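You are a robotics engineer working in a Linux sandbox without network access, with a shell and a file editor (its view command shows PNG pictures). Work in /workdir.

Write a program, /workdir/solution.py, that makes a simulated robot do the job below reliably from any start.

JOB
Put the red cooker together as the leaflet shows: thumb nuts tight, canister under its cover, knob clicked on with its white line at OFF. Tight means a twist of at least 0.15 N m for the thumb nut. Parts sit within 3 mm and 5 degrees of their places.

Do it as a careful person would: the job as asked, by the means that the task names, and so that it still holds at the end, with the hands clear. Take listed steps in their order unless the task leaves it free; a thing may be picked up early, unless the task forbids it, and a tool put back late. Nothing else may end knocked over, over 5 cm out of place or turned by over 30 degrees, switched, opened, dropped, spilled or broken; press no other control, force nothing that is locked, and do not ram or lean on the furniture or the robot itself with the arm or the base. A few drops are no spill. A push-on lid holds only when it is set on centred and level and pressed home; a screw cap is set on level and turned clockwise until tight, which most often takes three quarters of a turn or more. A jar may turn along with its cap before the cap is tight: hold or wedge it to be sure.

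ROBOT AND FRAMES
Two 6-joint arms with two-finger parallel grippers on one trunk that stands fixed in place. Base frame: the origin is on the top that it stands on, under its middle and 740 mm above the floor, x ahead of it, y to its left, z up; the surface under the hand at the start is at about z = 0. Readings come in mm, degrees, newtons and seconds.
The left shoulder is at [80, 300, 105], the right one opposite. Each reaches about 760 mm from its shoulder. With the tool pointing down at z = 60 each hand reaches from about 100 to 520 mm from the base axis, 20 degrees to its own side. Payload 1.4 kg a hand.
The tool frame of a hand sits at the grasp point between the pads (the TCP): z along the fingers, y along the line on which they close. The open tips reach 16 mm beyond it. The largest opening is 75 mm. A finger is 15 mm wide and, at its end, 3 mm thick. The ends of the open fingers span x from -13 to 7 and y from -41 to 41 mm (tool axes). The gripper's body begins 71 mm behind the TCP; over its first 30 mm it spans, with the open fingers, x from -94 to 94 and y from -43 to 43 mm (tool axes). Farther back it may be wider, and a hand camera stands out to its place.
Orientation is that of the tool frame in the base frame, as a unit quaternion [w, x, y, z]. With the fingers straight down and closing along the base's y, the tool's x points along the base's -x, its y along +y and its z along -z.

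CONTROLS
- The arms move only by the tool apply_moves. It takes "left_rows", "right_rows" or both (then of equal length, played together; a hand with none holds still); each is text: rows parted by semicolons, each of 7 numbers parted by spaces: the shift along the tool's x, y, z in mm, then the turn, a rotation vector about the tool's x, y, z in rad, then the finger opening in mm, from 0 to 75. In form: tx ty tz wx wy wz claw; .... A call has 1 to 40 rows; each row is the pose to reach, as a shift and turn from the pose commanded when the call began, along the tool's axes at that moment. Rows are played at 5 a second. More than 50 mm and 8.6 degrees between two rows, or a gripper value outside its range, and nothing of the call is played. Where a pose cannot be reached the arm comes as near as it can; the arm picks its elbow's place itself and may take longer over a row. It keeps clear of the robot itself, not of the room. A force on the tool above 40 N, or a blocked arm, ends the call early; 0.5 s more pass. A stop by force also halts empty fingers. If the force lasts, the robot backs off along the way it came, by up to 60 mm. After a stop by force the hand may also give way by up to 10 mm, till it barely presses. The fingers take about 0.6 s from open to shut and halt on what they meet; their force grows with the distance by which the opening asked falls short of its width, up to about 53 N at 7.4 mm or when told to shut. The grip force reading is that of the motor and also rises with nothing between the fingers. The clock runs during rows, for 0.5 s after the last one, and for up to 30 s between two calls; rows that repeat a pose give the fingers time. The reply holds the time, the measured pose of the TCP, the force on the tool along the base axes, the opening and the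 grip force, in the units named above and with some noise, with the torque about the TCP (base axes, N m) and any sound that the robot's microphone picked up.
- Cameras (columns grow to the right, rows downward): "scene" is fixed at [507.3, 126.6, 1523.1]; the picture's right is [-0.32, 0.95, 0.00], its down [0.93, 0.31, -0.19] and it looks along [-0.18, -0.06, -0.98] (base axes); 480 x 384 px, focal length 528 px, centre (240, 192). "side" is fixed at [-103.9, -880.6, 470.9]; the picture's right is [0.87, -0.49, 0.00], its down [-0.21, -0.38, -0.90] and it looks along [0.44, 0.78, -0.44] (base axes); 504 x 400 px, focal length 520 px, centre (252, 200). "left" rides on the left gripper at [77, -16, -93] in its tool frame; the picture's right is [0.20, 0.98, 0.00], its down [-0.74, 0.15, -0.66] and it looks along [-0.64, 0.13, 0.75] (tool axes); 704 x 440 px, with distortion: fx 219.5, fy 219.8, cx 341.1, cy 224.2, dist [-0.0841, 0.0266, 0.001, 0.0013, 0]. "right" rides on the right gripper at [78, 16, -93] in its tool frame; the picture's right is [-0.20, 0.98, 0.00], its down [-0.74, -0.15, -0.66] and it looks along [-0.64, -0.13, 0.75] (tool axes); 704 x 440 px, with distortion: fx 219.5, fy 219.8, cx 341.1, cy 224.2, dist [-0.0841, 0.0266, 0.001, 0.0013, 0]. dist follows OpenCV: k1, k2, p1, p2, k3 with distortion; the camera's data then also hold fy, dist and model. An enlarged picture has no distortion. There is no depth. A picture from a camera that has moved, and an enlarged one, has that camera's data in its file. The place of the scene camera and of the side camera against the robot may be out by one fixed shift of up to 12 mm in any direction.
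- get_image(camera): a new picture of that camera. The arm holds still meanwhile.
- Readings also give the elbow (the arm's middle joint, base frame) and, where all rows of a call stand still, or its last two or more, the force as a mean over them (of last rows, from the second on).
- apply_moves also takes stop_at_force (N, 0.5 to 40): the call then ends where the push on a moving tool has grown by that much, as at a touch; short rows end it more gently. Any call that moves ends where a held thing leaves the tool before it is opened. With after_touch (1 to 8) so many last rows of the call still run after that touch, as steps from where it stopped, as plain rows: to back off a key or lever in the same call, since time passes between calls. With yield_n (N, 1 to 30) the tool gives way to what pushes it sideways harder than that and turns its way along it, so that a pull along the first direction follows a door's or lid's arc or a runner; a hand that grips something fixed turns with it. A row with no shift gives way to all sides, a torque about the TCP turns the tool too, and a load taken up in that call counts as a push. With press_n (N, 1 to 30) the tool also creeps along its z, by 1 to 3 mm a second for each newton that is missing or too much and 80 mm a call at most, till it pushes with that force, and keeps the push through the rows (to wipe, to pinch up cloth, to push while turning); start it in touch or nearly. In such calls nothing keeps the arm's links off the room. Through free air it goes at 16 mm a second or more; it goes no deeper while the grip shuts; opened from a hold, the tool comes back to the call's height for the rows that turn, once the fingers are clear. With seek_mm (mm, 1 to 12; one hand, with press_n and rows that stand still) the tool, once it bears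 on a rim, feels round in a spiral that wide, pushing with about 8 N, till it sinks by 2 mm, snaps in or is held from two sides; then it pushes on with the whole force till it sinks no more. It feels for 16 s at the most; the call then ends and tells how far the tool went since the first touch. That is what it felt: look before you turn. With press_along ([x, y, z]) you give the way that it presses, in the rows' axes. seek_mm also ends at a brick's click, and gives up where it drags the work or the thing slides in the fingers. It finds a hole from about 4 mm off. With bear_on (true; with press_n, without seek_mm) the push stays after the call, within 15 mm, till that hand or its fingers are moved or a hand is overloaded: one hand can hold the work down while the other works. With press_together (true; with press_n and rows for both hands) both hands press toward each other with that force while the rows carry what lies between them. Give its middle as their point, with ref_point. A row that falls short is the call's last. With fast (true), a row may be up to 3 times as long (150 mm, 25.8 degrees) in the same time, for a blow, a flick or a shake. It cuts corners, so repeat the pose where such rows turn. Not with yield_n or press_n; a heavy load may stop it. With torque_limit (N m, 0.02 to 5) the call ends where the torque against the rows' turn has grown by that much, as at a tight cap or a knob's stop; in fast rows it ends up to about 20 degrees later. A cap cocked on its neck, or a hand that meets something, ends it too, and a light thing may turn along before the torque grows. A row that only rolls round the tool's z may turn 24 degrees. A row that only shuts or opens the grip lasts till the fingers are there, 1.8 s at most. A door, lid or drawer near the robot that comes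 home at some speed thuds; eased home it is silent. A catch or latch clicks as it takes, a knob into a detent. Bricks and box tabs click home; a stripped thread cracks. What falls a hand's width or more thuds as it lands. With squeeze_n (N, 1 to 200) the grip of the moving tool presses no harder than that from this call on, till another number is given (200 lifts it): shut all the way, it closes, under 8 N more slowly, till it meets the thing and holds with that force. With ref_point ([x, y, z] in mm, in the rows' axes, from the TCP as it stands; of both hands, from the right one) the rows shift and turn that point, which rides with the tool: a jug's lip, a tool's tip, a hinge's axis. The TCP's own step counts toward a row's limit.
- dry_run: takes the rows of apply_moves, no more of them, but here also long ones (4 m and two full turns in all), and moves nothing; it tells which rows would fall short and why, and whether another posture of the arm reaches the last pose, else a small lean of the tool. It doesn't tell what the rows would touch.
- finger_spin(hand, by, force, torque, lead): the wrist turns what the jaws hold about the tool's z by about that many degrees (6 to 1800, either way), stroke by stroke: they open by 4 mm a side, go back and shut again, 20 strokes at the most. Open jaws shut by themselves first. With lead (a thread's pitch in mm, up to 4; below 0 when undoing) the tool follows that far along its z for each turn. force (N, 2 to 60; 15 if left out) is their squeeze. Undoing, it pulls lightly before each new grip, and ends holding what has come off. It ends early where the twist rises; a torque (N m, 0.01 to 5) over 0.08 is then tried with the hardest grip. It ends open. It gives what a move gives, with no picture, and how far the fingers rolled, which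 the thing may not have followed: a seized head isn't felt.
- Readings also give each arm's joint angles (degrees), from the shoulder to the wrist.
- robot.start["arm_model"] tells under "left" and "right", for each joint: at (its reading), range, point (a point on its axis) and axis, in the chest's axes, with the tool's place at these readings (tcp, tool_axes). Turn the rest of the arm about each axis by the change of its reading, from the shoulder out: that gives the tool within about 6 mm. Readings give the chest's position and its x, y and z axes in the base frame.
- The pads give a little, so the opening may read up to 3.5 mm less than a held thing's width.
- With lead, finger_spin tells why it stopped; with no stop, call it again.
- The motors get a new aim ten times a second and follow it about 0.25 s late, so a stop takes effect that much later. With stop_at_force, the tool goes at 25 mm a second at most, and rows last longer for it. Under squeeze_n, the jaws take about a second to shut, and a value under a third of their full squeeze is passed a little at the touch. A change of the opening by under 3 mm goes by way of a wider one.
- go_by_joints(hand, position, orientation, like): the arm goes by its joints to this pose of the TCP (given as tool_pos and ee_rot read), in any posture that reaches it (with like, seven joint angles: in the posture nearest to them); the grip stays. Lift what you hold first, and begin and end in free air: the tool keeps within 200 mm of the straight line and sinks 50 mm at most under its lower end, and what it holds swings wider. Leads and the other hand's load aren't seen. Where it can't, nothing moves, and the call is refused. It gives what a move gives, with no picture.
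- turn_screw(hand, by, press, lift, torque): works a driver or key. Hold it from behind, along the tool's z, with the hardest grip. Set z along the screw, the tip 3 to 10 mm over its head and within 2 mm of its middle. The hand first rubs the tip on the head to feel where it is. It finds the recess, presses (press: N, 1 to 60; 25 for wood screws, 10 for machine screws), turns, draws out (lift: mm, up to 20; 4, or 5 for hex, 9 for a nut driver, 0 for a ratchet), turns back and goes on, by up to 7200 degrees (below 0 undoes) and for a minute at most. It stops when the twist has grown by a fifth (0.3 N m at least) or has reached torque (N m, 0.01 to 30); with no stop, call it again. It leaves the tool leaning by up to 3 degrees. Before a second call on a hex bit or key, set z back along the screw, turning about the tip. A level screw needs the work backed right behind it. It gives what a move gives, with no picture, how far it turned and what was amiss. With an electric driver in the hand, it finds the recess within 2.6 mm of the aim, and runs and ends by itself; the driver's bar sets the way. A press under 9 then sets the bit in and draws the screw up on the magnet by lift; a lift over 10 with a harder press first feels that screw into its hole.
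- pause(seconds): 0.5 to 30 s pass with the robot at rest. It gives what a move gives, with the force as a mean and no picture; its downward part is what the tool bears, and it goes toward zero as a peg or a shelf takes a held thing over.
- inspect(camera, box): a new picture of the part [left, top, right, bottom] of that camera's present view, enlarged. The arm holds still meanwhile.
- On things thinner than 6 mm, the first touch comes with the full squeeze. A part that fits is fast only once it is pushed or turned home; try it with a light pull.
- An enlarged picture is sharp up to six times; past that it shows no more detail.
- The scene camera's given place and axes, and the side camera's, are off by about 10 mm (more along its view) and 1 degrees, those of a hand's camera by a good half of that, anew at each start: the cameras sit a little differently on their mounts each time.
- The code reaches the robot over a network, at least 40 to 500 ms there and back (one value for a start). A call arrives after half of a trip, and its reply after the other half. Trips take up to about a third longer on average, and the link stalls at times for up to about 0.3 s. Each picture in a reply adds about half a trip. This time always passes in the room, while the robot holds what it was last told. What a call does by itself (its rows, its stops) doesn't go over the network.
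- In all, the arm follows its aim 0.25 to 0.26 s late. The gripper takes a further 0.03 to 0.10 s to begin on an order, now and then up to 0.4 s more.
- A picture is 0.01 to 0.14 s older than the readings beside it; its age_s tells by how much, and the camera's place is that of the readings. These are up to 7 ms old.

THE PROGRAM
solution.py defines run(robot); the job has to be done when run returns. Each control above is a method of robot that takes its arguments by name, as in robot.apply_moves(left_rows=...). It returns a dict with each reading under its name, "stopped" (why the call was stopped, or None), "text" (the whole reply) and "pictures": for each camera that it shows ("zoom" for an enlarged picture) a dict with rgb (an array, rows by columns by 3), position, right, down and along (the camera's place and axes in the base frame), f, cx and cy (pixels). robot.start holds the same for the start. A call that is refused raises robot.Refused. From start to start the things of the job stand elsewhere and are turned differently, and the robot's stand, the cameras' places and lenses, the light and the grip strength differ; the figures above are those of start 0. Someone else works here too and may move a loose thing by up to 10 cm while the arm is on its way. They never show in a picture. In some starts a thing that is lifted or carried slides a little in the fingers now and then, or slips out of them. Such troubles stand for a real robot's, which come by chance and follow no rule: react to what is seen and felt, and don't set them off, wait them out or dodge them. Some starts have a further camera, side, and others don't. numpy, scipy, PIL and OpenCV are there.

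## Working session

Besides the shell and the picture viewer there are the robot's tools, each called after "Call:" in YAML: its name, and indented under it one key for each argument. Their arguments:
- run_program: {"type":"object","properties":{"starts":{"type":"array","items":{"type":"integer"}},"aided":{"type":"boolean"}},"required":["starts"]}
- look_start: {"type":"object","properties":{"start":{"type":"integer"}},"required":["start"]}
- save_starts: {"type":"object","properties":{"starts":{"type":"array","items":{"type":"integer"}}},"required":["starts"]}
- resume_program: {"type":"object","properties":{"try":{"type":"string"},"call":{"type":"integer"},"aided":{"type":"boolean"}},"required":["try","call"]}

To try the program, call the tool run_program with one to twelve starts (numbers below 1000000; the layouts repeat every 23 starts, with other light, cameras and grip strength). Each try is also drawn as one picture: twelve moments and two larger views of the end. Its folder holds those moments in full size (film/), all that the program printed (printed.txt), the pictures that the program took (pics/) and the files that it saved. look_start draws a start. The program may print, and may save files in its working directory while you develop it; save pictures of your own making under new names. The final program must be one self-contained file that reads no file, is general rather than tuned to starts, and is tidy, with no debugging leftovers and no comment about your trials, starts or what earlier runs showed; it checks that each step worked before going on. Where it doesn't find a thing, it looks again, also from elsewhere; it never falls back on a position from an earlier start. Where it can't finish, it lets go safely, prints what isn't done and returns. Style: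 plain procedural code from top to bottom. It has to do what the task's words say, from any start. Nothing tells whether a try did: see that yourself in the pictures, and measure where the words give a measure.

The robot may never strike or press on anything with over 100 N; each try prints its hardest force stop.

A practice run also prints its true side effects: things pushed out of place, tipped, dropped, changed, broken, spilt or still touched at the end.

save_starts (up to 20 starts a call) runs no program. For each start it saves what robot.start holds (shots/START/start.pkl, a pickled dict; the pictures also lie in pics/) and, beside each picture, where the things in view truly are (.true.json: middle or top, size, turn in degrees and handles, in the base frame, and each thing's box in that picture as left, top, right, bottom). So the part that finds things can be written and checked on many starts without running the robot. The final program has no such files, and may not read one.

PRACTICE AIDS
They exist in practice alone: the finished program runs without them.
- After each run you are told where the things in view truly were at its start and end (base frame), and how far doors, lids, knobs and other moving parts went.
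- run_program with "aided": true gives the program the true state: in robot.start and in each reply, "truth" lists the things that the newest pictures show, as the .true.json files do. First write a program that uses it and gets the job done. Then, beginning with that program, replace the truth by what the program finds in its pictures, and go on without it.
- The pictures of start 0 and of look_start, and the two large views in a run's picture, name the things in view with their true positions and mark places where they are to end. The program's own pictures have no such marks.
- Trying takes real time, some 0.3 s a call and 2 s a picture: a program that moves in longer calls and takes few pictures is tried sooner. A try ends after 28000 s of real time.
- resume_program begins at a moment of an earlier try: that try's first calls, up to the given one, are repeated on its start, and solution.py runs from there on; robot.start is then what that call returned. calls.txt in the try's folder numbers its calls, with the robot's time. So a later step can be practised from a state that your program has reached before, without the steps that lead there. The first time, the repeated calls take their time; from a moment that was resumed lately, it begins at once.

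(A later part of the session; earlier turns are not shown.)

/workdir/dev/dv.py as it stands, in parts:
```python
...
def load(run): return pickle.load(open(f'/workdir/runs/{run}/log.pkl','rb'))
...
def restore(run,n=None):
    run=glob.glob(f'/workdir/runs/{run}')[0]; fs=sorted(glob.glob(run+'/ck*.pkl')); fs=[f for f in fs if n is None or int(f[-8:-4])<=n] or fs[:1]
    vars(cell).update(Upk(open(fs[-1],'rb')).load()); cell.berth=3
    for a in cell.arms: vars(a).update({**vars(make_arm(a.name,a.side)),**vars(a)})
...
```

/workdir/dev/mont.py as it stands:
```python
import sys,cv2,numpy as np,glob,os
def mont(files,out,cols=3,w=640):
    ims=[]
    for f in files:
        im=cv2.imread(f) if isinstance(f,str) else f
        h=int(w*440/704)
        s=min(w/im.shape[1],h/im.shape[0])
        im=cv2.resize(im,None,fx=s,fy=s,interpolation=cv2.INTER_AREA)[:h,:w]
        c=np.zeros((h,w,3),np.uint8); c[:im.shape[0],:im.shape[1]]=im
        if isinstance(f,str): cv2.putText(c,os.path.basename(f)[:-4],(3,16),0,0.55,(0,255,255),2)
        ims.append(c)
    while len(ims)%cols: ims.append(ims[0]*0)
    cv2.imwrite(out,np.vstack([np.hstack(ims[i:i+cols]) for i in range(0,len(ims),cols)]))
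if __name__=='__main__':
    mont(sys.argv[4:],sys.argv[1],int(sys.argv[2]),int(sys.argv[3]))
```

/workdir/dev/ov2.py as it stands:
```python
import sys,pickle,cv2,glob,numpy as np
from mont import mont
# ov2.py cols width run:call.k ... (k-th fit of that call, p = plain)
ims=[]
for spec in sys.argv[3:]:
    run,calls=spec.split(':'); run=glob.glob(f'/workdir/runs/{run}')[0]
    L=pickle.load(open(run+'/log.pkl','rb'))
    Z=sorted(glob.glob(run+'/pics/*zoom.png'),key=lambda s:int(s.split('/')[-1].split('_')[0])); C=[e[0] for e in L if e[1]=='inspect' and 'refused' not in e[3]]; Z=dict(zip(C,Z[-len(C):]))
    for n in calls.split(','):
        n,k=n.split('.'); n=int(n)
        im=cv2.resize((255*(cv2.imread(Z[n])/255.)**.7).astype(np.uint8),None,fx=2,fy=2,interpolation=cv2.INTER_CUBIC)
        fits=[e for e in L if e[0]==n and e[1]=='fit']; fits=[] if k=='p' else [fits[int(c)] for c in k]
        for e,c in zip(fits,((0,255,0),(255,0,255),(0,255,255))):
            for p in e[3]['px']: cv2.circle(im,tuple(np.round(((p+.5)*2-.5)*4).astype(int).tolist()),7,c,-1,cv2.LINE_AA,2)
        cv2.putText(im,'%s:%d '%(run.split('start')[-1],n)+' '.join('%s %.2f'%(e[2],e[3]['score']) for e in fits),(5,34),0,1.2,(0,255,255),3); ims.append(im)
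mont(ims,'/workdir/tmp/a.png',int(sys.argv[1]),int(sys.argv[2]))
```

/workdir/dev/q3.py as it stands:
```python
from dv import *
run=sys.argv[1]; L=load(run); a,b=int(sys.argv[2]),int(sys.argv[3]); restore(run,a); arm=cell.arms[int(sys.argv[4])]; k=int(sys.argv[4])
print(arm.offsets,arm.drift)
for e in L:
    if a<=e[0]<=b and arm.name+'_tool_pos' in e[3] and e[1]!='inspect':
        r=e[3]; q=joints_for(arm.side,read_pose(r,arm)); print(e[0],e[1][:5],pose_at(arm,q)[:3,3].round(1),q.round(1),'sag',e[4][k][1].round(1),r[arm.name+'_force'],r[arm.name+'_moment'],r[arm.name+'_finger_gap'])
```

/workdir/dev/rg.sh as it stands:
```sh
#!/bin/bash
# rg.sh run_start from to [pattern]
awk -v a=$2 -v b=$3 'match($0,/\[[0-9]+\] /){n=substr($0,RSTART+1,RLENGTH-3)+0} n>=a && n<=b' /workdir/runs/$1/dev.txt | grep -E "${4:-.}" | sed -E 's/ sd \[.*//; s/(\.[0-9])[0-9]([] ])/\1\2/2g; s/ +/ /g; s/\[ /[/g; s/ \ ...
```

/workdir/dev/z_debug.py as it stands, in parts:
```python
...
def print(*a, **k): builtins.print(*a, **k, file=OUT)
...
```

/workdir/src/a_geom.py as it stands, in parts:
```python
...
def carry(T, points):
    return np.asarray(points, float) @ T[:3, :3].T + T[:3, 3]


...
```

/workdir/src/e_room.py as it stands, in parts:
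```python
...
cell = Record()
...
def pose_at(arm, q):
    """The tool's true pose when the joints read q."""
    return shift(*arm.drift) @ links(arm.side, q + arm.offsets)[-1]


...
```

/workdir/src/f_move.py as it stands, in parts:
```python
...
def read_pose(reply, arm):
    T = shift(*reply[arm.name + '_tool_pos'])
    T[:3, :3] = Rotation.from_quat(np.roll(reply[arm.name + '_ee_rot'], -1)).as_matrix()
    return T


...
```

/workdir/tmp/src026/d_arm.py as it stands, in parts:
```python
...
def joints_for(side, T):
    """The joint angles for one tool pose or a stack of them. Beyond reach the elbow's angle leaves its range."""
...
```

```bash
cd /workdir; W=150 dev/rg.sh 027_start55 125 134 'PLAN|look_at '; W=150 dev/rg.sh 027_start55 226 250 'PLAN|look_at |SEARCH'; W=150 dev/rg.sh 027_start75 440 446 'PLAN|look_at '; W=150 dev/rg.sh 027_start87 776 801 'PLAN|look_at |SETB'; cd dev; python3 ov2.py 3 640 '027_start55:230.0,240.0,128.1' '027_start75:442.0,444.0' '027_start87:795.1'
```

```text
[125] PLAN thumb nut right cost 0.5 from [509.99 -560.0 4.0] tilt 0 to [424.2 -91.2 63.] seated True lean 20 w 26 t=631 cpu=103
[128] look_at 0.75 d [-4.4 3.0 -13.5] a [-0.5 1.7 -0.2]
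[128] look_at 0.74 d [0.1 -0.0 -0.3] a [-0.0 1.0 -0.]
[128] PLAN thumb nut right cost 1.5 from [505.94 -557.0 -9.7] tilt 1 to [424.2 -91.2 63.] seated True lean 20 w 26 t=641 cpu=106
[130] look_at 0.73 d [11.4 -6.7 14.3] a [-0.4 -1.6 -0.0]
[130] look_at 0.73 d [0.0 0.0 0.0] a [-0.2 -0.4 -0.]
[130] PLAN thumb nut right cost 0.7 from [517.37 -563.6 4.6] tilt 1 to [424.2 -91.2 63.] seated True lean 25 w 26 t=646 cpu=108
[132] look_at 0.74 d [11.7 -7.8 17.3] a [-0.3 -3.4 0.4]
[132] look_at 0.61 d [-0.9 0.6 0.9] a [-0.4 -1.7 -0.0]
[132] PLAN thumb nut right cost 0.7 from [529.13 -571.5 22.0] tilt 4 to [424.2 -91.2 63.] seated True lean 25 w 26 t=652 cpu=111
[134] look_at 0.74 d [-12.9 7.1 -17.8] a [0.5 2.9 -0.0]
[134] look_at 0.73 d [-0.1 0.1 0.2] a [0.0 -0.5 0.0]
[134] PLAN thumb nut right cost 0.7 from [515.96 -564.2 4.3] tilt 1 to [424.2 -91.2 63.] seated True lean 25 w 26 t=658 cpu=114
[226] PLAN thumb nut right cost 6.7 from [687.49 -371.8 3.0] tilt 0 to [400. -588.2 4.] seated False lean 45 w 26 t=1179 cpu=123
[228] look_at 0.70 d [8.7 -0.1 -4.2] a [0.0 0.3 -0.]
[228] look_at 0.70 d [0.0 0.0 -0.0] a [0.0 0.2 -0.0]
[230] look_at 0.19 d [3.2 0.1 1.3] a [-0.5 -3.4 0.0]
[230] look_at 0.17 d [-4.0 0.0 1.0] a [0.0 -0.2 -0.0]
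[237] SEARCH None nut 5 | missing []
[238] SEARCH None | missing []
[238] PLAN thumb nut right cost 7.5 from [687.47 -371.7 3.0] tilt 0 to [400. -588.2 4.] seated False lean 45 w 26 t=1211 cpu=132
[240] look_at 0.04 d [-8.0 -7.3 -13.3] a [-8.3 -10.4 -0.2]
[240] look_at 0.03 d [-0.2 -1.1 -1.2] a [-0.0 -0.0 -0.]
[247] SEARCH None nut 5 | missing []
[248] SEARCH None | missing []
[248] PLAN thumb nut right cost 8.4 from [687.47 -371.8 3.0] tilt 0 to [400. -588.2 4.] seated False lean 45 w 26 t=1239 cpu=139
[250] look_at 0.06 d [-2.5 -9.5 -14.4] a [-8.2 -12.4 -0.1]
[250] look_at 0.04 d [0.9 -0.1 -0.4] a [0.0 0.0 0.]
[440] PLAN burner cap left cost 1.0 from [180.42 264.8 3.1] tilt 0 to [361.9 85.6 86.5] seated True lean -10 w 58 t=1950 cpu=138
[442] look_at 0.85 d [-5.7 7.4 -7.9] a [1.9 -8.6 -0.3]
[442] look_at 0.78 d [-0.3 -0.5 1.8] a [-0.3 0.0 0.0]
[442] PLAN burner cap left cost 2.2 from [174.72 272.2 -4.8] tilt 9 to [361.9 85.6 86.5] seated True lean -15 w 58 t=1955 cpu=139
[444] look_at 0.78 d [0.4 0.4 -0.1] a [-0.1 -0.6 0.0]
[444] look_at 0.78 d [-0.3 -0.4 1.9] a [-0.4 -0.2 0.0]
[444] PLAN burner cap left cost 1.4 from [173.92 271.2 -3.0] tilt 1 to [361.9 85.6 86.5] seated True lean -10 w 58 t=1960 cpu=140
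[446] look_at 0.86 d [0.6 0.8 -1.2] a [2.6 -7.5 -1.0]
[446] look_at 0.79 d [-0.2 -0.4 1.6] a [-0.3 0.0 0.0]
[446] PLAN burner cap left cost 2.0 from [174.61 272.0 -4.3] tilt 8 to [361.9 85.6 86.5] seated True lean -15 w 58 t=1964 cpu=142
[776] PLAN canister cover left cost 1.0 from [405.05 -106.6 6.] tilt 0 to [400.9 122.1 66.] seated True lean 20 w 55.6 t=2667 cpu=257
[778] look_at 0.67 d [-2.6 1.1 -11.1] a [0.8 -16.7 2.1]
[778] look_at 0.42 d [1.6 0.6 -4.2] a [0.4 -0.6 0.0]
[778] PLAN canister cover left cost 0.2 from [402.36 -105.4 -5.1] tilt 17 to [400.9 122.1 66.] seated True lean 5 w 55.6 t=2672 cpu=259
[780] look_at 0.63 d [-3.4 3.3 -6.] a [-0.5 1.8 0.3]
[780] look_at 0.45 d [-0.2 2.0 -1.7] a [0.2 -0.5 0.1]
[781] SETBACK the left hand has met something
[788] PLAN canister cover right cost 2.3 from [398.93 -102.1 -11.1] tilt 15 to [400.9 122.1 66.] seated True lean 35 w 55.6 t=2703 cpu=268
[790] look_at 0.48 d [-17.9 11.0 8.1] a [-2.0 -3.4 -2.1]
[790] look_at 0.36 d [3.4 1.8 0.1] a [0.0 0.0 1.9]
[790] PLAN canister cover left cost 1.5 from [381.01 -91.0 -3.0] tilt 12 to [400.9 122.1 66.] seated True lean 5 w 11.6 t=2709 cpu=269
[793] look_at 0.92 d [4.2 1.8 15.2] a [-1.6 10.8 1.7]
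[793] look_at 0.92 d [0.0 -0.0 0.0] a [0.5 -0.4 0.0]
[793] PLAN canister cover left cost 1.3 from [385.23 -89.1 12.2] tilt 1 to [400.9 122.1 66.] seated True lean 15 w 11.6 t=2720 cpu=270
[795] look_at 0.84 d [12.8 -15.0 23.7] a [2.9 -3.8 -0.1]
[795] look_at 0.51 d [4.0 -0.8 0.4] a [1.1 -0.1 -0.4]
[795] PLAN canister cover left cost 1.6 from [398.03 -104.1 35.9] tilt 5 to [400.9 122.1 66.] seated True lean 20 w 11.6 t=2724 cpu=271
[797] look_at 0.55 d [-10.4 19.8 -28.9] a [-0.6 5.8 -1.8]
[797] look_at 0.63 d [-4.0 2.9 -5.2] a [-0.5 0.9 1.6]
[797] PLAN canister cover left cost 1.3 from [383.22 -81.5 1.7] tilt 1 to [400.9 122.1 66.] seated True lean 15 w 11.6 t=2729 cpu=272
[799] look_at 0.92 d [3.3 -8.0 12.5] a [1.0 -1.7 0.1]
[799] look_at 0.92 d [0.0 -0.0 -0.0] a [0.4 -0.6 0.0]
[799] PLAN canister cover left cost 1.3 from [386.61 -89.5 14.2] tilt 1 to [400.9 122.1 66.] seated True lean 15 w 11.6 t=2733 cpu=273
[801] look_at 0.92 d [0.1 -1. 0.3] a [0.2 -0.3 -0.0]
[801] look_at 0.92 d [0.2 -0.1 -0.0] a [0.6 -0.8 0.0]
```

View /workdir/tmp/a.png

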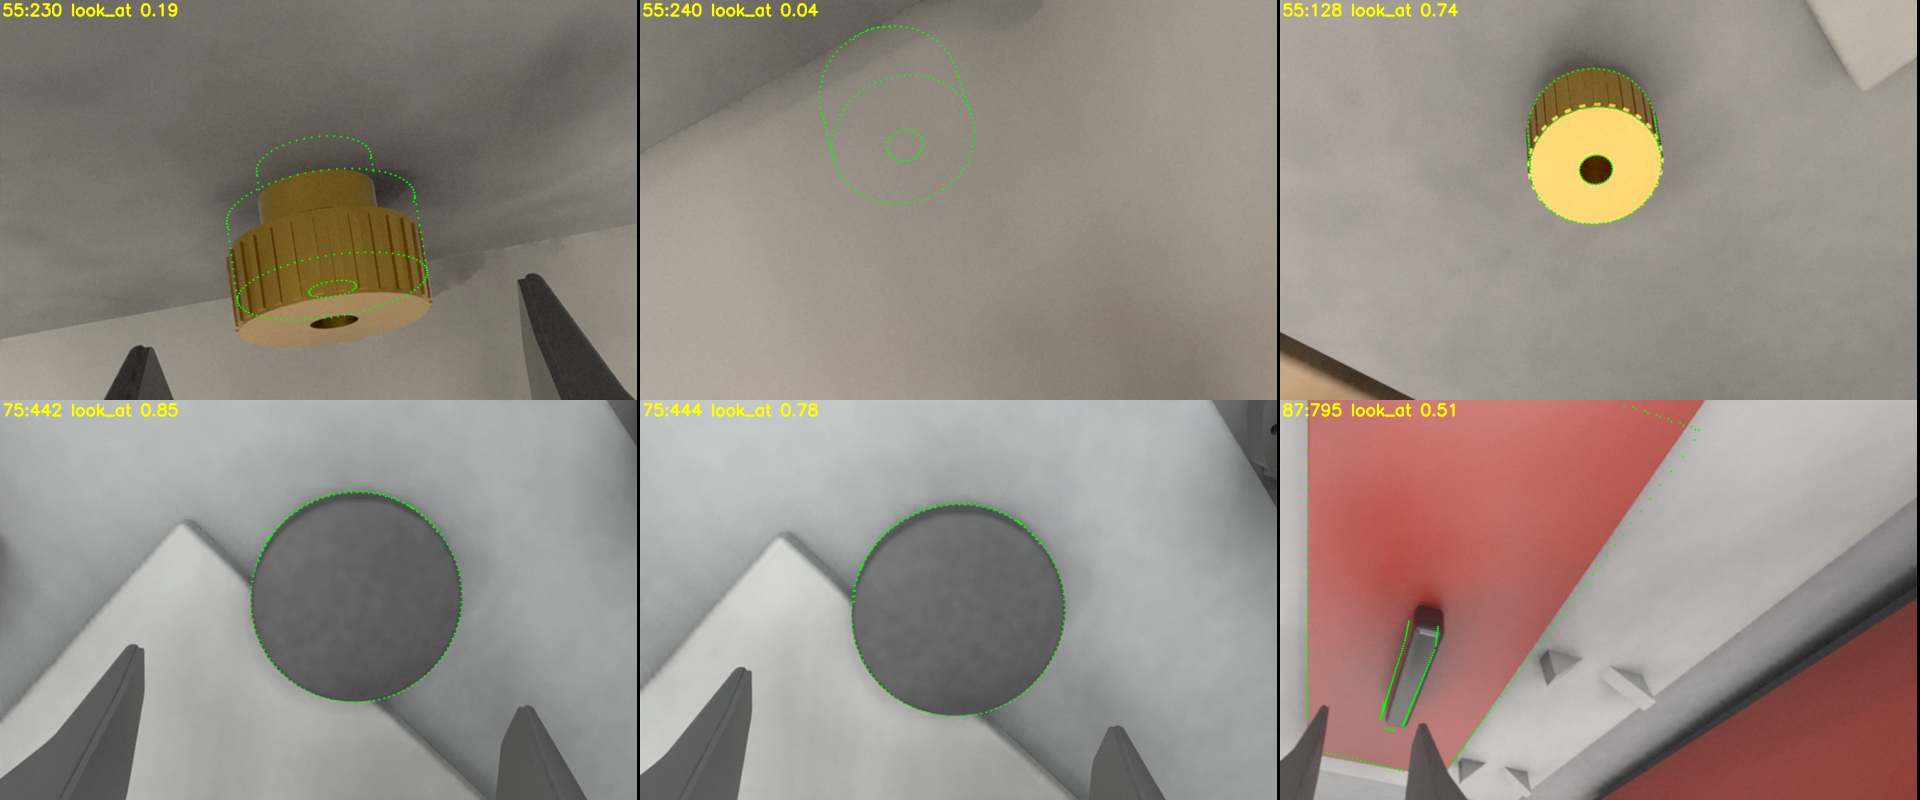

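```bash
cd /workdir; for a in "80 490 494" "80 697 701" "84 728 744" "87 549 553" "89 624 628"; do set -- $a; echo == $1; W=170 dev/rg.sh 027_start$1 $2 $3 'look_at|sits|off_seat|PLAN|SEARCH'; done; cd dev; python3 ov2.py 3 640 '027_start80:494.01,701.01' '027_start84:734.01,744.0' '027_start87:553.01' '027_start89:628.01'
```

```text
== 80
[490] off_seat [2.5 -0.67 0.7] [-0.2 2.4 -1.0 -0.6 0.4 0.1] [([391.0, 183.0, 97.0], 134.0, 0)]
[493] look_at_cooker 0.67 d [0.5 0.3 0.8] a [-0.0 0.0 0.1]
[494] sits 0.22 d [-1.5 0.1 0.2] a [-0.1 -0.0 -0.]
[494] sits 0.47 d [-2.9 1.2 -2.4] a [2.7 -6.0 -0.0]
[494] off_seat [2.76 0.7 6.5] [0.5 3.1 -2.4 2.7 -6.0 -0.0] [([391.0, 183.0, 97.0], 134.0, 0)]
== 80
[700] look_at_cooker 0.57 d [-0.6 -1.3 1.0] a [0.3 0.0 -0.3]
[701] sits 0.51 d [-0.2 -0.4 0.8] a [0.0 0.1 -0.1]
[701] sits 0.62 d [1.5 -0.8 2.4] a [4.9 -0.7 -1.0]
[701] off_seat [0.9 2.93 5.0] [0.8 1.5 2.3 4.9 -0.7 -1.0] [([397.0, 117.0, 89.0], -87.0, 0)]
== 84
[728] look_at_cooker 0.66 d [-0.4 -1.2 0.4] a [-0.1 -0.0 -0.2]
[729] off_seat [3.38 -2.6 4.1] [1.1 -2.2 -4.4 -1.1 3.9 -0.0] []
[733] look_at_cooker 0.72 d [1.5 1.1 0.5] a [0.0 -0.0 0.2]
[734] sits 0.07 d [0. 0.2 0.0] a [0.0 0.0 -0.0]
[734] sits 0.19 d [-0.8 -4.9 -4.0] a [-1.9 2.8 1.1]
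[740] SEARCH None | missing []
[741] SEARCH None | missing []
[741] off_seat [4.61 -2.9 2.8] [-2.1 -5.2 -3.9 -1.6 1.9 1.1] []
[741] PLAN pot prong left cost 2.1 from [458.29 141.2 63.] tilt 0 to [458.2 141.2 63.] seated True lean 20 w 56.0 t=2558 cpu=197
[743] look_at_cooker 0.56 d [-2.2 -2.9 -1.7] a [0.0 -0.1 -0.4]
[744] look_at 0.37 d [16.1 13.5 -18.5] a [-1.2 0.1 -0.3]
== 87
[552] look_at_cooker 0.61 d [-1.0 -0.3 3.1] a [0.2 -0.5 -0.1]
[553] sits 0.18 d [0.6 -0.1 0.0] a [-0.0 -0.1 0.0]
[553] sits 0.58 d [2.1 -0.5 5.2] a [4.5 -1.0 -0.4]
[553] off_seat [0.18 5.9 4.7] [0.5 2.2 5.2 4.5 -1.0 -0.4] [([367.0, 216.0, 89.0], -89.0, 0)]
== 89
[627] look_at_cooker 0.59 d [-1.1 0.4 0.8] a [-0.0 0.1 -0.3]
[628] sits 0.57 d [-0.1 -0.9 0.8] a [0.1 0.3 -0.2]
[628] sits 0.69 d [0.8 -1.8 3.2] a [4.8 -1.1 -1.4]
[628] off_seat [1.84 4.0 5.1] [1.8 0.8 3.2 4.8 -1.1 -1.4] [([374.0, 112.0, 89.0], -90.0, 0)]
```

View /workdir/tmp/a.png

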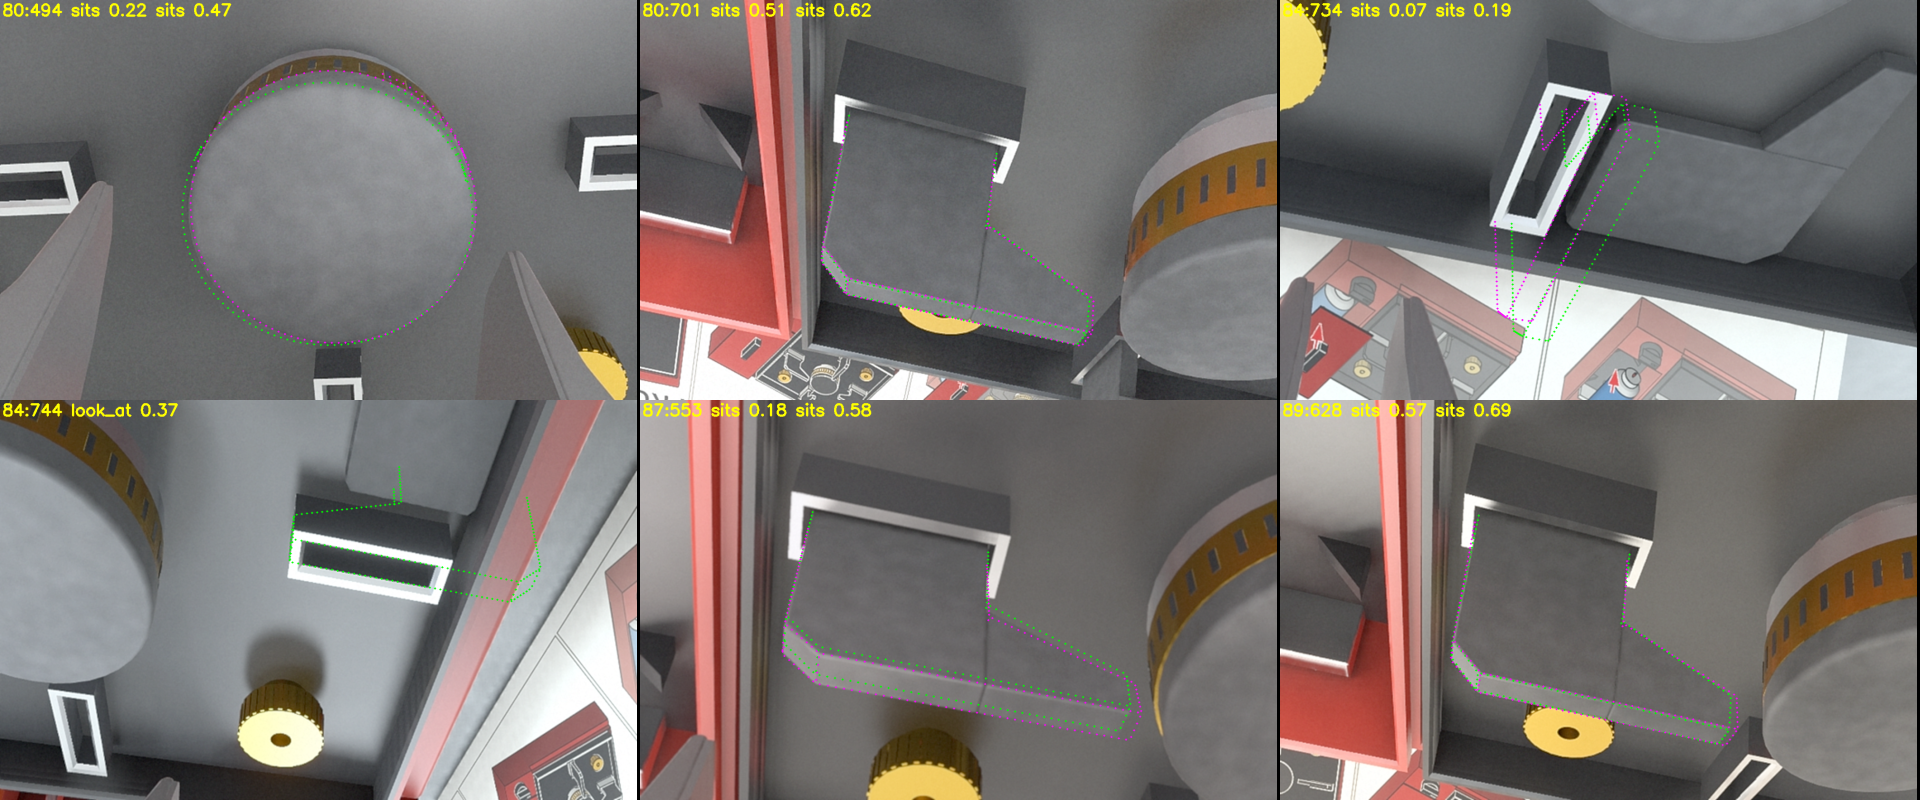

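```bash
cd /workdir/dev; python3 q3.py 027_start79 1054 1064 1 | cut -c1-170;  python3 q3.py 027_start79 1082 1089 1 | cut -c1-170; cd ..; W=150 dev/rg.sh 027_start79 1049 1125 'PLAN|in_hand|SEARCH|!!'; grep -H "held thing left" runs/02[0-7]*/dev.txt | sed -E 's/runs.//; s/.dev.txt:.*\[([0-9]+)\] !! apply_moves stopped in (row [0-9]+).*/ \1 \2/' | tr '\n' ';'; cd dev; python3 ov2.py 3 640 '027_start79:1060.1,1087.1,199.1' 
```

```text
[ 0.04  0.33  0.47  0.57  1.4  -2.25] [3.69 5.17 1.63]
1054 apply [ 444.2 -149.6   68.1] [20.  30.9 76.5 61.7 91.6 21.7] sag [ 0.1  0.2 -0.3 -0.3 -0.1 -0. ] [8.6, 2.9, 2.3] [0.04, 0.06, -0.02] 64.9
1055 apply [ 443.8 -151.6   59.7] [19.8 30.9 78.5 59.7 91.5 21.7] sag [-0.1  0.1 -0.1 -0.3 -0.1 -0. ] [6.1, 3.1, 0.7] [0.05, 0.08, -0.01] 64.9
1056 apply [ 443.7 -153.6   53.1] [19.5 30.8 80.2 58.1 91.5 21.5] sag [-0.2  0.1 -0.2 -0.3 -0.1 -0. ] [5.9, 2.1, 1.1] [0.05, 0.07, -0.03] 64.9
1057 apply [ 445.4 -152.1   51.1] [19.6 31.  80.3 57.4 91.6 21.7] sag [-0.1  0.3 -0.4 -0.3 -0.1 -0. ] [0.4, -0.1, 2.8] [0.03, 0.08, -0.04] 64.9
1058 apply [ 444.8 -152.1   48.9] [19.7 31.1 80.7 57.1 91.7 21.8] sag [-0.1  0.3 -0.4 -0.3 -0.1 -0. ] [0.6, -0.1, 1.8] [0.03, 0.1, -0.04] 64.9
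1059 apply [ 444.9 -152.4   47.5] [19.6 31.  81.2 56.5 91.6 21.6] sag [-0.1  0.3 -0.4 -0.3 -0.1 -0. ] [1.0, -0.6, 2.8] [0.02, 0.1, -0.02] 64.9
1060 apply [ 444.7 -151.6   46.2] [19.7 31.1 81.4 56.3 91.6 21.6] sag [-0.1  0.3 -0.4 -0.3 -0.1 -0. ] [-2.6, -0.8, 0.8] [0.02, 0.04, -0.06] 49.1
1061 apply [ 447.1 -152.3   69.5] [19.4 30.8 76.5 61.4 91.3 21.7] sag [-0.1  0.3 -0.4 -0.3 -0.1 -0. ] [-1.9, -0.9, -4.2] [0.04, -0.05, 0.01] 49.1
1063 apply [459.4 -67.8 155.5] [29.  39.5 42.8 79.3 91.6 23. ] sag [-0.1  0.3 -0.4 -0.3 -0.1 -0. ] [8.2, 4.8, 3.6] [0.03, 0.11, -0.04] 0.0
1064 pause [461.5 -67.2 155.7] [28.9 39.5 43.  78.7 91.6 22.9] sag [0. 0. 0. 0. 0. 0.] [3.0, 2.4, 0.7] [-0.03, 0.08, -0.01] 0.0
[ 0.04  0.33  0.47  0.57  1.4  -2.25] [3.69 5.17 1.63]
1082 apply [ 455.4 -154.    59. ] [19.1 33.4 74.7 61.  91.9 20.9] sag [-0.1 -0.4  0.7 -0.9  0.3  0. ] [8.5, 2.4, 1.3] [0.04, 0.07, -0.01] 65.1
1083 apply [ 457.9 -154.1   53.1] [18.9 33.6 75.8 59.3 91.8 21. ] sag [-0.1 -0.3  0.5 -0.9  0.3  0. ] [1.0, 0.4, 1.0] [0.05, 0.03, 0.02] 65.1
1084 apply [ 455.9 -154.4   49.1] [19.  33.5 76.9 58.6 91.8 20.9] sag [-0.  -0.5  0.7 -0.9  0.3  0. ] [-0.1, -0.4, -0.2] [0.04, 0.07, 0.02] 65.1
1085 apply [ 456.  -154.1   49.2] [19.  33.5 76.8 58.6 91.7 20.9] sag [ 0.  -0.4  0.6 -0.9  0.3  0. ] [1.7, 1.0, 1.9] [-0.06, 0.17, -0.06] 48.6
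1086 apply [ 457.8 -154.4   72. ] [18.9 33.  72.4 63.1 91.7 20.9] sag [ 0.  -0.4  0.6 -0.9  0.3  0. ] [-0.1, 0.3, -4.5] [0.05, -0.02, -0.02] 48.6
1088 apply [453.6 -55.7 163.4] [30.7 36.4 46.6 76.  91.8 22.8] sag [ 0.  -0.4  0.6 -0.9  0.3  0. ] [8.5, 4.8, 4.5] [0.01, 0.08, -0.04] 0.0
1089 pause [454.9 -55.5 163.8] [30.7 36.3 46.8 75.5 91.9 22.9] sag [0. 0. 0. 0. 0. 0.] [1.4, 0.6, -0.6] [-0.02, 0.06, -0.03] 0.0
[1049] PLAN gas canister right cost 1.4 from [442.32 -147.0 37.] tilt 0 to [440.5 -31.4 41.] seated True lean 10 w 50 t=3528 cpu=303
[1062] look_in_hand 0.57 d [-0.7 0.2 -1.3] a [-0.0 -0. 0.4]
[1062] look_in_hand 0.57 d [-0.7 0.2 -1.4] a [-0.1 -0. 0.4]
[1062] look_in_hand 0.57 d [-0.7 0.2 -1.4] a [-0.1 -0.4 0.4]
[1063] !! apply_moves stopped in row 9 (right hand): the held thing left the tool; the commanded pose is now the measured one stopped in row 9 (right 
[1074] SEARCH None canister 2/y0/t0:7 | missing []
[1075] SEARCH None | missing []
[1075] PLAN gas canister right cost 1.9 from [453.15 -151.1 37.] tilt 0 to [440.5 -31.4 41.] seated True lean 10 w 50 t=3569 cpu=312
[1087] look_in_hand 0.58 d [-0.5 0.2 -0.5] a [-0.0 -0. -0.0]
[1087] look_in_hand 0.58 d [-0.5 0.2 -0.6] a [-0.0 -0. -0.0]
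[1087] look_in_hand 0.58 d [-0.5 0.2 -0.6] a [-0.0 -0.0 -0.0]
[1088] !! apply_moves stopped in row 10 (right hand): the held thing left the tool; the commanded pose is now the measured one stopped in row 10 (righ
[1098] SEARCH None | missing ['gas canister']
[1100] SEARCH None | missing ['gas canister']
[1103] SEARCH None | missing ['gas canister']
[1106] SEARCH None | missing ['gas canister']
[1108] SEARCH None | missing ['gas canister']
[1111] SEARCH left | missing ['gas canister']
[1113] SEARCH left | missing ['gas canister']
[1115] SEARCH left | missing ['gas canister']
[1117] SEARCH left | missing ['gas canister']
[1119] SEARCH left | missing ['gas canister']
[1122] SEARCH right | missing ['gas canister']
[1125] SEARCH right canister 6/y-179/t0:157 | missing []
020_start3 124 row 15;020_start5 462 row 9;021_start0 354 row 9;023_start25 289 row 10;023_start28 605 row 8;026_start47 937 row 11;026_start47 988 row 7;026_start55 233 row 10;027_start79 1063 row 9;027_start79 1088 row 10;027_start80 358 row 25;Traceback (most recent call last):
  File "/workdir/dev/ov2.py", line 11, in <module>
    im=cv2.resize((255*(cv2.imread(Z[n])/255.)**.7).astype(np.uint8),None,fx=2,fy=2,interpolation=cv2.INTER_CUBIC)
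                                   ~^^^
KeyError: 1060
```

```bash
cd /workdir/dev; cat p15.py; python3 p15.py 027_start79 158 199 1 | cut -c1-200; cd ..; W=150 dev/rg.sh 027_start79 150 250 'PLAN|off_seat|strokes|SETB'
```

```text
from dv import *
run,a,b,k=sys.argv[1],int(sys.argv[2]),int(sys.argv[3]),int(sys.argv[4])
L=pickle.load(open(f'/workdir/runs/{run}/log.pkl','rb')); restore(run,a); arm=cell.arms[k]; tr=None
for e in L:
    if e[1]!='fit' and e[3].get('truth'): tr=[(t['centre'][:2],t['yaw']) for t in e[3]['truth'] if t['name']=='thumb nut' and t['centre'][2]>60]
    if a<=e[0]<=b and e[1]=='apply_moves':
        r=e[3]; q=joints_for(arm.side,read_pose(r,arm)); p=carry(pose_at(arm,q),[-1,0,9.5])
        print(e[0],p.round(1),q.round(),'F',np.round(r[arm.name+'_force']),'gap %.0f'%r[arm.name+'_finger_gap'],'sag',e[4][k][1][:3],tr or ''); tr=None
158 [434.4  60.   87.8] [ 42.  43.  53.  59.  80. -14.] F [8. 6. 1.] gap 25 sag [-0.05 -0.11  0.07] [([432.0, 60.0], 108.0)]
159 [436.4  61.1  84.7] [ 42.  43.  53.  58.  80. -14.] F [3. 4. 2.] gap 25 sag [-0.02  0.18 -0.79] [([434.0, 61.0], 108.0)]
160 [436.4  60.8  82.5] [ 42.  43.  54.  58.  80. -15.] F [6. 5. 4.] gap 25 sag [-0.02  0.18 -0.79] [([434.0, 61.0], 108.0)]
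163 [436.1  63.2  83.3] [ 47.  57.  27.  82. 109.  60.] F [-6. -7. -5.] gap 25 sag [-0.02  0.18 -0.79] [([434.0, 61.0], 33.0)]
164 [438.7  64.3  87.1] [ 47.  57.  27.  81. 109.  61.] F [-6. -7. -2.] gap 40 sag [-0.02  0.18 -0.79] [([434.0, 61.0], 33.0)]
166 [438.7  61.1  83.3] [ 41.  50.  40.  71.  70. -44.] F [6. 6. 2.] gap 40 sag [-0.02  0.18 -0.79] [([434.0, 61.0], 33.0)]
168 [439.3  62.3  87. ] [ 41.  50.  39.  72.  70. -44.] F [2. 2. 2.] gap 40 sag [ 0.07 -0.04 -0.26] [([434.0, 61.0], 33.0)]
169 [436.6  61.9  86.3] [ 41.  49.  41.  70.  70. -43.] F [7. 5. 6.] gap 25 sag [ 0.07 -0.04 -0.26] [([434.0, 61.0], 31.0)]
170 [436.8  63.5  86.1] [ 47.  58.  25.  83. 110.  61.] F [-4. -6.  1.] gap 25 sag [ 0.07 -0.04 -0.26] [([434.0, 61.0], -70.0)]
171 [439.3  60.9  85.6] [ 40.  49.  41.  70.  70. -44.] F [4. 2. 2.] gap 40 sag [ 0.07 -0.04 -0.26] [([434.0, 61.0], -70.0)]
172 [437.9  61.2  85.5] [ 41.  50.  41.  71.  70. -45.] F [2. 0. 1.] gap 40 sag [ 0.17 -0.07  0.17] [([434.0, 61.0], -70.0)]
173 [435.3  61.3  84.5] [ 41.  48.  44.  69.  70. -43.] F [7. 4. 7.] gap 25 sag [ 0.17 -0.07  0.17] [([434.0, 61.0], -72.0)]
174 [435.4  63.7  84.6] [ 47.  58.  25.  83. 110.  61.] F [-6. -6.  1.] gap 25 sag [ 0.17 -0.07  0.17] [([434.0, 61.0], -176.0)]
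175 [438.6  60.5  85.1] [ 40.  49.  41.  70.  70. -44.] F [-9. -6. -4.] gap 40 sag [ 0.17 -0.07  0.17] [([434.0, 61.0], -176.0)]
176 [436.6  60.4  83.3] [ 41.  49.  41.  71.  70. -45.] F [0. 1. 2.] gap 40 sag [ 0.26 -0.03  0.42] [([434.0, 61.0], -176.0)]
177 [435.3  60.9  83.4] [ 41.  49.  42.  70.  70. -43.] F [6. 4. 6.] gap 25 sag [ 0.26 -0.03  0.42] [([434.0, 61.0], -177.0)]
178 [439.2  65.2  82.8] [ 47.  59.  22.  84. 111.  61.] F [4. 4. 2.] gap 25 sag [ 0.26 -0.03  0.42] [([436.0, 63.0], 90.0)]
179 [437.4  61.9  84.1] [ 41.  50.  41.  71.  70. -44.] F [-5. -2. -2.] gap 40 sag [ 0.26 -0.03  0.42] [([436.0, 63.0], 89.0)]
180 [437.7  62.4  84. ] [ 41.  49.  42.  69.  70. -43.] F [-0.  0.  2.] gap 25 sag [ 0.19 -0.12  0.71] [([436.0, 63.0], 88.0)]
181 [437.4  65.5  83.6] [ 47.  58.  26.  82. 110.  61.] F [-5. -7.  1.] gap 26 sag [ 0.19 -0.12  0.71] [([436.0, 63.0], -14.0)]
182 [435.8  64.1  83. ] [ 47.  58.  26.  82. 111.  61.] F [-4. -6. -2.] gap 40 sag [ 0.19 -0.12  0.71] [([436.0, 63.0], -14.0)]
184 [436.8  61.5  81.8] [ 41.  50.  40.  71.  70. -44.] F [-9. -7. -3.] gap 40 sag [ 0.19 -0.12  0.71] [([436.0, 63.0], -14.0)]
186 [438.2  61.6  81.3] [ 41.  51.  39.  71.  70. -44.] F [-5. -4. -2.] gap 40 sag [ 0.11 -0.32  0.85] [([436.0, 63.0], -14.0)]
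187 [438.   62.1  81.4] [ 41.  50.  42.  70.  70. -43.] F [8. 5. 7.] gap 25 sag [ 0.11 -0.32  0.85] [([436.0, 63.0], -16.0)]
188 [438.   65.7  81.7] [ 47.  59.  23.  83. 111.  61.] F [-5. -6.  0.] gap 25 sag [ 0.11 -0.32  0.85] [([436.0, 63.0], -118.0)]
189 [438.2  63.1  82. ] [ 41.  51.  39.  72.  70. -44.] F [-9. -6. -3.] gap 40 sag [ 0.11 -0.32  0.85] [([436.0, 63.0], -118.0)]
190 [437.6  62.6  80.2] [ 41.  49.  42.  69.  70. -43.] F [6. 4. 8.] gap 25 sag [ 0.03 -0.18  0.86] [([436.0, 63.0], -119.0)]
191 [444.8  68.5  80.3] [ 47.  61.  19.  84. 111.  60.] F [-8. -8.  0.] gap 25 sag [ 0.03 -0.18  0.86] [([438.0, 65.0], 152.0)]
192 [438.4  61.3  80.6] [ 41.  51.  39.  71.  70. -44.] F [-5. -3. -1.] gap 40 sag [ 0.03 -0.18  0.86] [([440.0, 66.0], 154.0)]
193 [440.1  63.2  80.1] [ 41.  50.  41.  70.  71. -43.] F [6. 5. 6.] gap 25 sag [ 0.08 -0.01  0.61] [([440.0, 66.0], 153.0)]
194 [443.7  71.6  79. ] [ 47.  61.  19.  83. 110.  60.] F [-5. -6.  0.] gap 25 sag [ 0.08 -0.01  0.61] [([442.0, 68.0], 63.0)]
195 [439.7  61.4  80.1] [ 40.  50.  40.  71.  70. -44.] F [-10.  -7.  -4.] gap 40 sag [ 0.08 -0.01  0.61] [([442.0, 68.0], 73.0)]
196 [442.1  63.4  80.5] [ 41.  50.  41.  69.  71. -43.] F [8. 4. 6.] gap 25 sag [ 0.2  -0.04  0.6 ] [([442.0, 68.0], 72.0)]
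197 [441.7  73.   80.7] [ 47.  61.  20.  83. 110.  61.] F [-5. -5. -0.] gap 25 sag [ 0.2  -0.04  0.6 ] [([443.0, 69.0], -27.0)]
198 [443.2  73.   80.7] [ 47.  61.  19.  84. 110.  61.] F [-1. -2. -2.] gap 40 sag [ 0.2  -0.04  0.6 ] [([444.0, 70.0], -27.0)]
[162] off_seat [1.4 6.12 0.2] [-0.3 -1.3 6.0 -0.1 -0.2 0.2] [([434.0, 61.0, 78.0], 108.0, 0)]
[162] strokes (np.int64(30), np.int64(-75))
[199] SETBACK the thumb nut is not where it was
[210] off_seat [17.44 0.2 0.] [-7.3 15.7 0.2 0. 0. 89.4] [([444.0, 70.0, 76.0], -27.0, 0)]
[210] PLAN thumb nut left cost 0.0 from [451.13 69.4 63.2] tilt 0 to [310.2 184.6 63.] seated True lean 10 w 26 t=917 cpu=116
[225] SETBACK the cooker is not where it was
[250] off_seat [5.11 6.7 1.6] [2.8 -4.4 6.4 -2.2 -0.1 153.5] [([448.0, 68.0, 76.0], 60.0, 0)]
[250] PLAN thumb nut left cost 0.0 from [449.05 69.1 69.4] tilt 0 to [449.0 69.1 63.] seated True lean 10 w 26 t=1060 cpu=125
```

```bash
cd /workdir; W=120 dev/rg.sh 027_start79 163 224 'look_at |follow|look_at_cooker'; cd dev; python3 - <<'E'
from dv import *
run='027_start79'; L=load(run); restore(run,160); arm=cell.arms[1]
for e in L:
    if 163<=e[0]<=198 and e[1]=='apply_moves':
        r=e[3]; q=joints_for(arm.side,read_pose(r,arm)); aim=e[4][1][0]
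        if e[0]>163 and q0[5]>0: print(n0,'aim',carry(pose_at(arm,aim),[-1,0,9.5]).round(1),'at',carry(pose_at(arm,q0),[-1,0,9.5]).round(1),(q0-aim).round(1))
        q0,n0=q,e[0]
E
python3 p15.py 027_start80 345 358 0 | cut -c1-200
```

```text
[165] look_at 0.72 d [-0.2 2.8 0.0] a [-0.5 -0.2 -0.0]
[165] look_at 0.71 d [0.0 -0.0 0.0] a [-0.1 -0.2 -0.0]
[167] look_at 0.73 d [0.6 0.2 0.8] a [-0.0 -0.3 0.0]
[167] look_at 0.73 d [0.0 0.0 0.0] a [-0.1 -0.5 0.]
[183] look_at 0.72 d [2.2 1.7 -0.9] a [-0.5 -0.2 -0.2]
[183] look_at 0.72 d [0.0 -0.0 0.] a [-0.2 -0.2 0.]
[185] look_at 0.71 d [1.7 1.9 -2.7] a [0.0 -0.2 -0.0]
[185] look_at 0.71 d [0. 0.0 0.0] a [-0.0 -0.4 -0.]
[199] look_at 0.12 d [1.2 4.3 0.7] a [-0.2 -1.3 0.0]
[199] look_at 0.14 d [-0.1 0.0 0.2] a [0.0 -0.0 -0.0]
[207] follow_cooker 0.47 d [4.5 5.6 0.8] a [-0.4 -0.2 2.5]
[207] follow_cooker 0.49 d [6.4 5.7 1.2] a [0.7 -0.3 22.8]
[212] look_at_cooker 0.60 d [7.1 9.2 1.8] a [0.9 -0.3 1.8]
[213] look_at 0.70 d [-5.4 1.7 3.1] a [-0.0 0.0 -0.0]
[213] look_at 0.70 d [-0.0 -0. 0.0] a [-0.0 0.0 0.]
[217] look_at 0.73 d [-0.7 -0.5 -0.2] a [0.5 0.0 -0.0]
[217] look_at 0.72 d [-0.0 -0.0 0.0] a [0.0 0.0 -0.0]
163 aim [438.8  62.8  85.2] at [436.1  63.2  83.3] [-0.1  0.3 -0.3  0.4 -1.  -1. ]
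164 aim [438.8  62.8  85.2] at [438.7  64.3  87.1] [-0.  -0.1 -0.3 -0.  -0.4 -0.4]
170 aim [437.   65.1  84.1] at [436.8  63.5  86.1] [-0.1 -0.9  1.2 -0.6 -0.1 -1.1]
174 aim [435.5  64.9  82.3] at [435.4  63.7  84.6] [-0.2 -0.7  0.7 -0.4 -0.3 -1. ]
178 aim [434.5  65.   80.8] at [439.2  65.2  82.8] [-0.1  1.  -2.2  0.3  0.6 -1.2]
181 aim [434.4  64.   80.2] at [437.4  65.5  83.6] [-0.1 -0.8  1.  -1.4  0.1 -0.8]
182 aim [434.4  64.   80.2] at [435.8  64.1  83. ] [-0.  -0.7  0.9 -0.9  0.2 -0.6]
188 aim [437.   65.2  80.4] at [438.   65.7  81.7] [ 0.  -3.2  6.3 -3.9  0.1 -1. ]
191 aim [437.5  64.6  79.1] at [444.8  68.5  80.3] [ 0.  -1.1  2.3 -3.4  0.7 -1.9]
194 aim [437.5  65.4  78.9] at [443.7  71.6  79. ] [-0.1 -1.1  2.5 -3.7 -0.4 -2.1]
197 aim [436.8  66.2  79.1] at [441.7  73.   80.7] [ 0.  -1.6  3.2 -3.8 -0.4 -1.1]
345 [458.8 126.9  78.4] [ 24.  40.  58.  79.  79. -65.] F [ 0. -1.  2.] gap 25 sag [-0.32 -0.53  1.13] [([327.0, 242.0], -32.0), ([457.0, 124.0], 171.0)]
346 [458.3 127.   79.3] [ 24.  40.  58.  79.  79. -65.] F [-8.  3. -2.] gap 40 sag [-0.32 -0.53  1.13] [([327.0, 242.0], -32.0), ([457.0, 124.0], 171.0)]
348 [459.  127.2  78.6] [21. 40. 58. 82. 98. 80.] F [-0.  1.  1.] gap 40 sag [-0.32 -0.53  1.13] [([327.0, 242.0], -32.0), ([457.0, 124.0], 171.0)]
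350 [457.6 127.5  76.4] [21. 40. 58. 82. 98. 80.] F [-5.  2. -2.] gap 40 sag [-0.38 -0.49  1.12] [([327.0, 242.0], -32.0), ([457.0, 124.0], 171.0)]
351 [458.7 127.2  76.4] [21. 40. 59. 82. 98. 79.] F [ 3. -2.  3.] gap 25 sag [-0.38 -0.49  1.12] [([327.0, 242.0], -32.0), ([457.0, 124.0], 169.0)]
352 [458.8 127.7  75.7] [ 24.  40.  58.  78.  79. -65.] F [-2.  0. -0.] gap 25 sag [-0.38 -0.49  1.12] [([327.0, 242.0], -32.0), ([457.0, 124.0], 21.0)]
353 [457.9 127.5  75.6] [21. 40. 58. 82. 98. 80.] F [-6.  2. -3.] gap 40 sag [-0.38 -0.49  1.12] [([327.0, 242.0], -32.0), ([457.0, 124.0], 21.0)]
354 [459.1 127.3  75.8] [21. 41. 57. 83. 98. 79.] F [-10.   4.  -0.] gap 25 sag [-0.4  -0.49  0.95] [([327.0, 242.0], -32.0), ([457.0, 124.0], 20.0)]
355 [458.7 128.1  75.5] [ 24.  40.  59.  78.  79. -65.] F [ 9. -3.  2.] gap 25 sag [-0.4  -0.49  0.95] [([327.0, 242.0], -32.0), ([457.0, 124.0], -129.0)]
356 [459.1 127.5  77.5] [21. 40. 58. 82. 98. 80.] F [-8.  2. -3.] gap 40 sag [-0.4  -0.49  0.95] [([327.0, 242.0], -32.0), ([457.0, 124.0], -129.0)]
357 [458.8 127.6  77.5] [21. 40. 58. 82. 98. 79.] F [ 0. -1.  2.] gap 25 sag [-0.37 -0.41  1.  ] [([327.0, 242.0], -32.0), ([457.0, 124.0], -130.0)]
358 [473.3 111.9  78.7] [ 24.  40.  58.  70.  82. -28.] F [ 0.  1. -1.] gap 4 sag [-0.37 -0.41  1.  ] [([327.0, 242.0], -32.0), ([457.0, 124.0], -158.0)]
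```

```bash
cd /workdir; W=150 dev/rg.sh 027_start87 79 88 'PLAN|look_at |sink'; W=150 dev/rg.sh 027_start87 132 147 'PLAN|look_at |SEARCH'; W=150 dev/rg.sh 027_start89 123 129 'PLAN|look_at |SEARCH'; W=330 dev/rg.sh 027_start89 352 355 'PLAN|!!'; cd dev; python3 q3.py 027_start87 80 88 0 | cut -c1-150;  python3 q3.py 027_start89 353 355 0 | cut -c1-150; python3 ov2.py 4 480 '027_start87:134.0,136.0' '027_start89:129.0' '027_start82:652.1'
```

```text
[79] PLAN drip pan left cost 1.0 from [421.31 616.3 7.8] tilt 0 to [371.5 284.7 60.] seated True lean 0 w 2 t=508 cpu=90
[81] look_at 0.69 d [-6.0 1.2 -0.6] a [0.8 -0.8 -0.0]
[81] look_at 0.68 d [-0.1 0.1 -0.0] a [0.8 -0.7 -0.0]
[84] look_at 0.70 d [1.0 0.3 0.1] a [0.0 -0.5 -0.1]
[84] look_at 0.70 d [-0.0 0.3 -0.1] a [0.6 -1.3 -0.1]
[88] sink left 14.9 [0.4, 2.1, 0.3] [1.34 0.8]
[132] PLAN thumb nut left cost 1.4 from [384.18 -196.0 4.3] tilt 0 to [431.0 220.5 63.] seated True lean 30 w 26 t=620 cpu=100
[134] look_at 0.75 d [1.9 -6.5 11.7] a [-0.1 -1.6 -0.0]
[134] look_at 0.75 d [-0.0 0.0 0.1] a [-0.0 -1.2 0.0]
[134] PLAN thumb nut left cost 1.7 from [385.96 -202.3 16.3] tilt 1 to [431.0 220.5 63.] seated True lean 30 w 26 t=630 cpu=103
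[136] look_at 0.25 d [11.0 -16.6 7.2] a [1.4 -1.2 -0.0]
[136] look_at 0.23 d [-0.0 -0.2 -0.9] a [0.1 -0.0 -0.]
[146] SEARCH None nut 7 | missing []
[147] SEARCH None | missing []
[147] PLAN thumb nut left cost 2.3 from [384.19 -196.0 4.3] tilt 0 to [431.0 220.5 63.] seated True lean 30 w 26 t=656 cpu=110
[123] PLAN thumb nut right cost 1.8 from [404.29 -389.3 3.9] tilt 0 to [435.9 119.3 63.] seated True lean 35 w 26 t=566 cpu=93
[126] look_at 0.74 d [-2.0 -4.5 -6.6] a [-0.7 -0.0 -0.0]
[126] look_at 0.74 d [-0.0 -0.0 0.0] a [-0.4 -0.0 0.]
[129] look_at 0.02 d [3.4 3.5 4.7] a [1.5 -1.3 -0.]
[129] look_at 0.02 d [-0.4 0.8 0.1] a [-0.0 -0.0 -0.]
[352] PLAN thumb nut left cost 0.1 from [128.59 -138.7 -1.0] tilt 0 to [313.5 241.7 63.] seated True lean 10 w 26 t=1407 cpu=120
[354] !! apply_moves None left hand out of reach, approached as far as the arm can: row 29 (row 29: the arm would meet the other arm; short by 9.0 mm and 1.0 degrees)
[ 0.39 -0.4  -0.05  5.33  1.72 -2.83] [21.55 -2.03 -7.44]
80 apply [319.2 651.5  88. ] [-58.8  48.1  43.9  82.3  88.8  28.6] sag [0. 0. 0. 0. 0. 0.] [-4.7, -8.4, -2.5] [0.05, 0.03, -0.03] 23.0
82 apply [312.7 648.2  53. ] [-59.3  46.   55.7  73.8  88.9  28.5] sag [0. 0. 0. 0. 0. 0.] [5.7, 8.7, 1.7] [-0.03, 0.03, -0.02] 23.0
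83 apply [315.7 652.2  57.5] [-59.1  46.   54.5  73.8  89.3  28.6] sag [ 0.1  0.2 -1.   0.2  0.4  0.2] [3.3, 4.2, 1.5] [-0.01, -0.08, -0.05] 23.0
85 apply [316.8 653.5  52.4] [-59.   46.   55.5  72.4  89.5  28.6] sag [ 0.1  0.2 -1.   0.2  0.4  0.2] [2.2, 4.8, 2.3] [-0.07, -0.02, -0.1] 23.0
86 apply [316.4 652.9  49.5] [-59.   46.1  56.1  72.   89.5  28.6] sag [ 0.1  0.2 -1.   0.2  0.4  0.2] [-3.0, -2.5, -1.3] [-0.08, -0.03, -0.04] 23.0
87 apply [316.7 653.   48. ] [-59.   46.   56.6  71.5  89.5  28.6] sag [ 0.1  0.2 -1.   0.2  0.4  0.2] [2.8, 5.4, 0.7] [-0.05, -0.05, -0.02] 23.0
88 apply [316.8 653.1  47.8] [-59.   46.1  56.5  71.5  89.5  28.6] sag [ 0.1  0.2 -1.   0.2  0.4  0.2] [0.4, 2.1, 0.3] [-0.05, 0.01, -0.07] 23.0
[ 0.01  0.22 -0.17  3.77  0.85 -0.76] [15.19 -1.77 -4.5 ]
353 apply [250.4 474.1 213.9] [-44.8 -54.5 137.4  25.1  89.5   0.3] sag [ 0.1 -0.   0.1 -0.2 -0.5  0.2] [-1.2, -0.1, -0.3] [0.02, 0.02, 0.01] 21.6
354 apply [ 129.2 -139.2   80.2] [80.6 37.2 63.1 75.  97.8 96.4] sag [ 0.1 -0.   0.1 -0.2 -0.5  0.2] [-1.6, 8.2, -2.9] [-0.04, 0.07, -0.03] 48.6
355 pause [ 129.  -138.6   80.5] [80.6 37.4 62.6 75.6 97.9 96.7] sag [0. 0. 0. 0. 0. 0.] [-0.7, 8.2, -2.4] [-0.06, 0.02, -0.06] 48.6
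```

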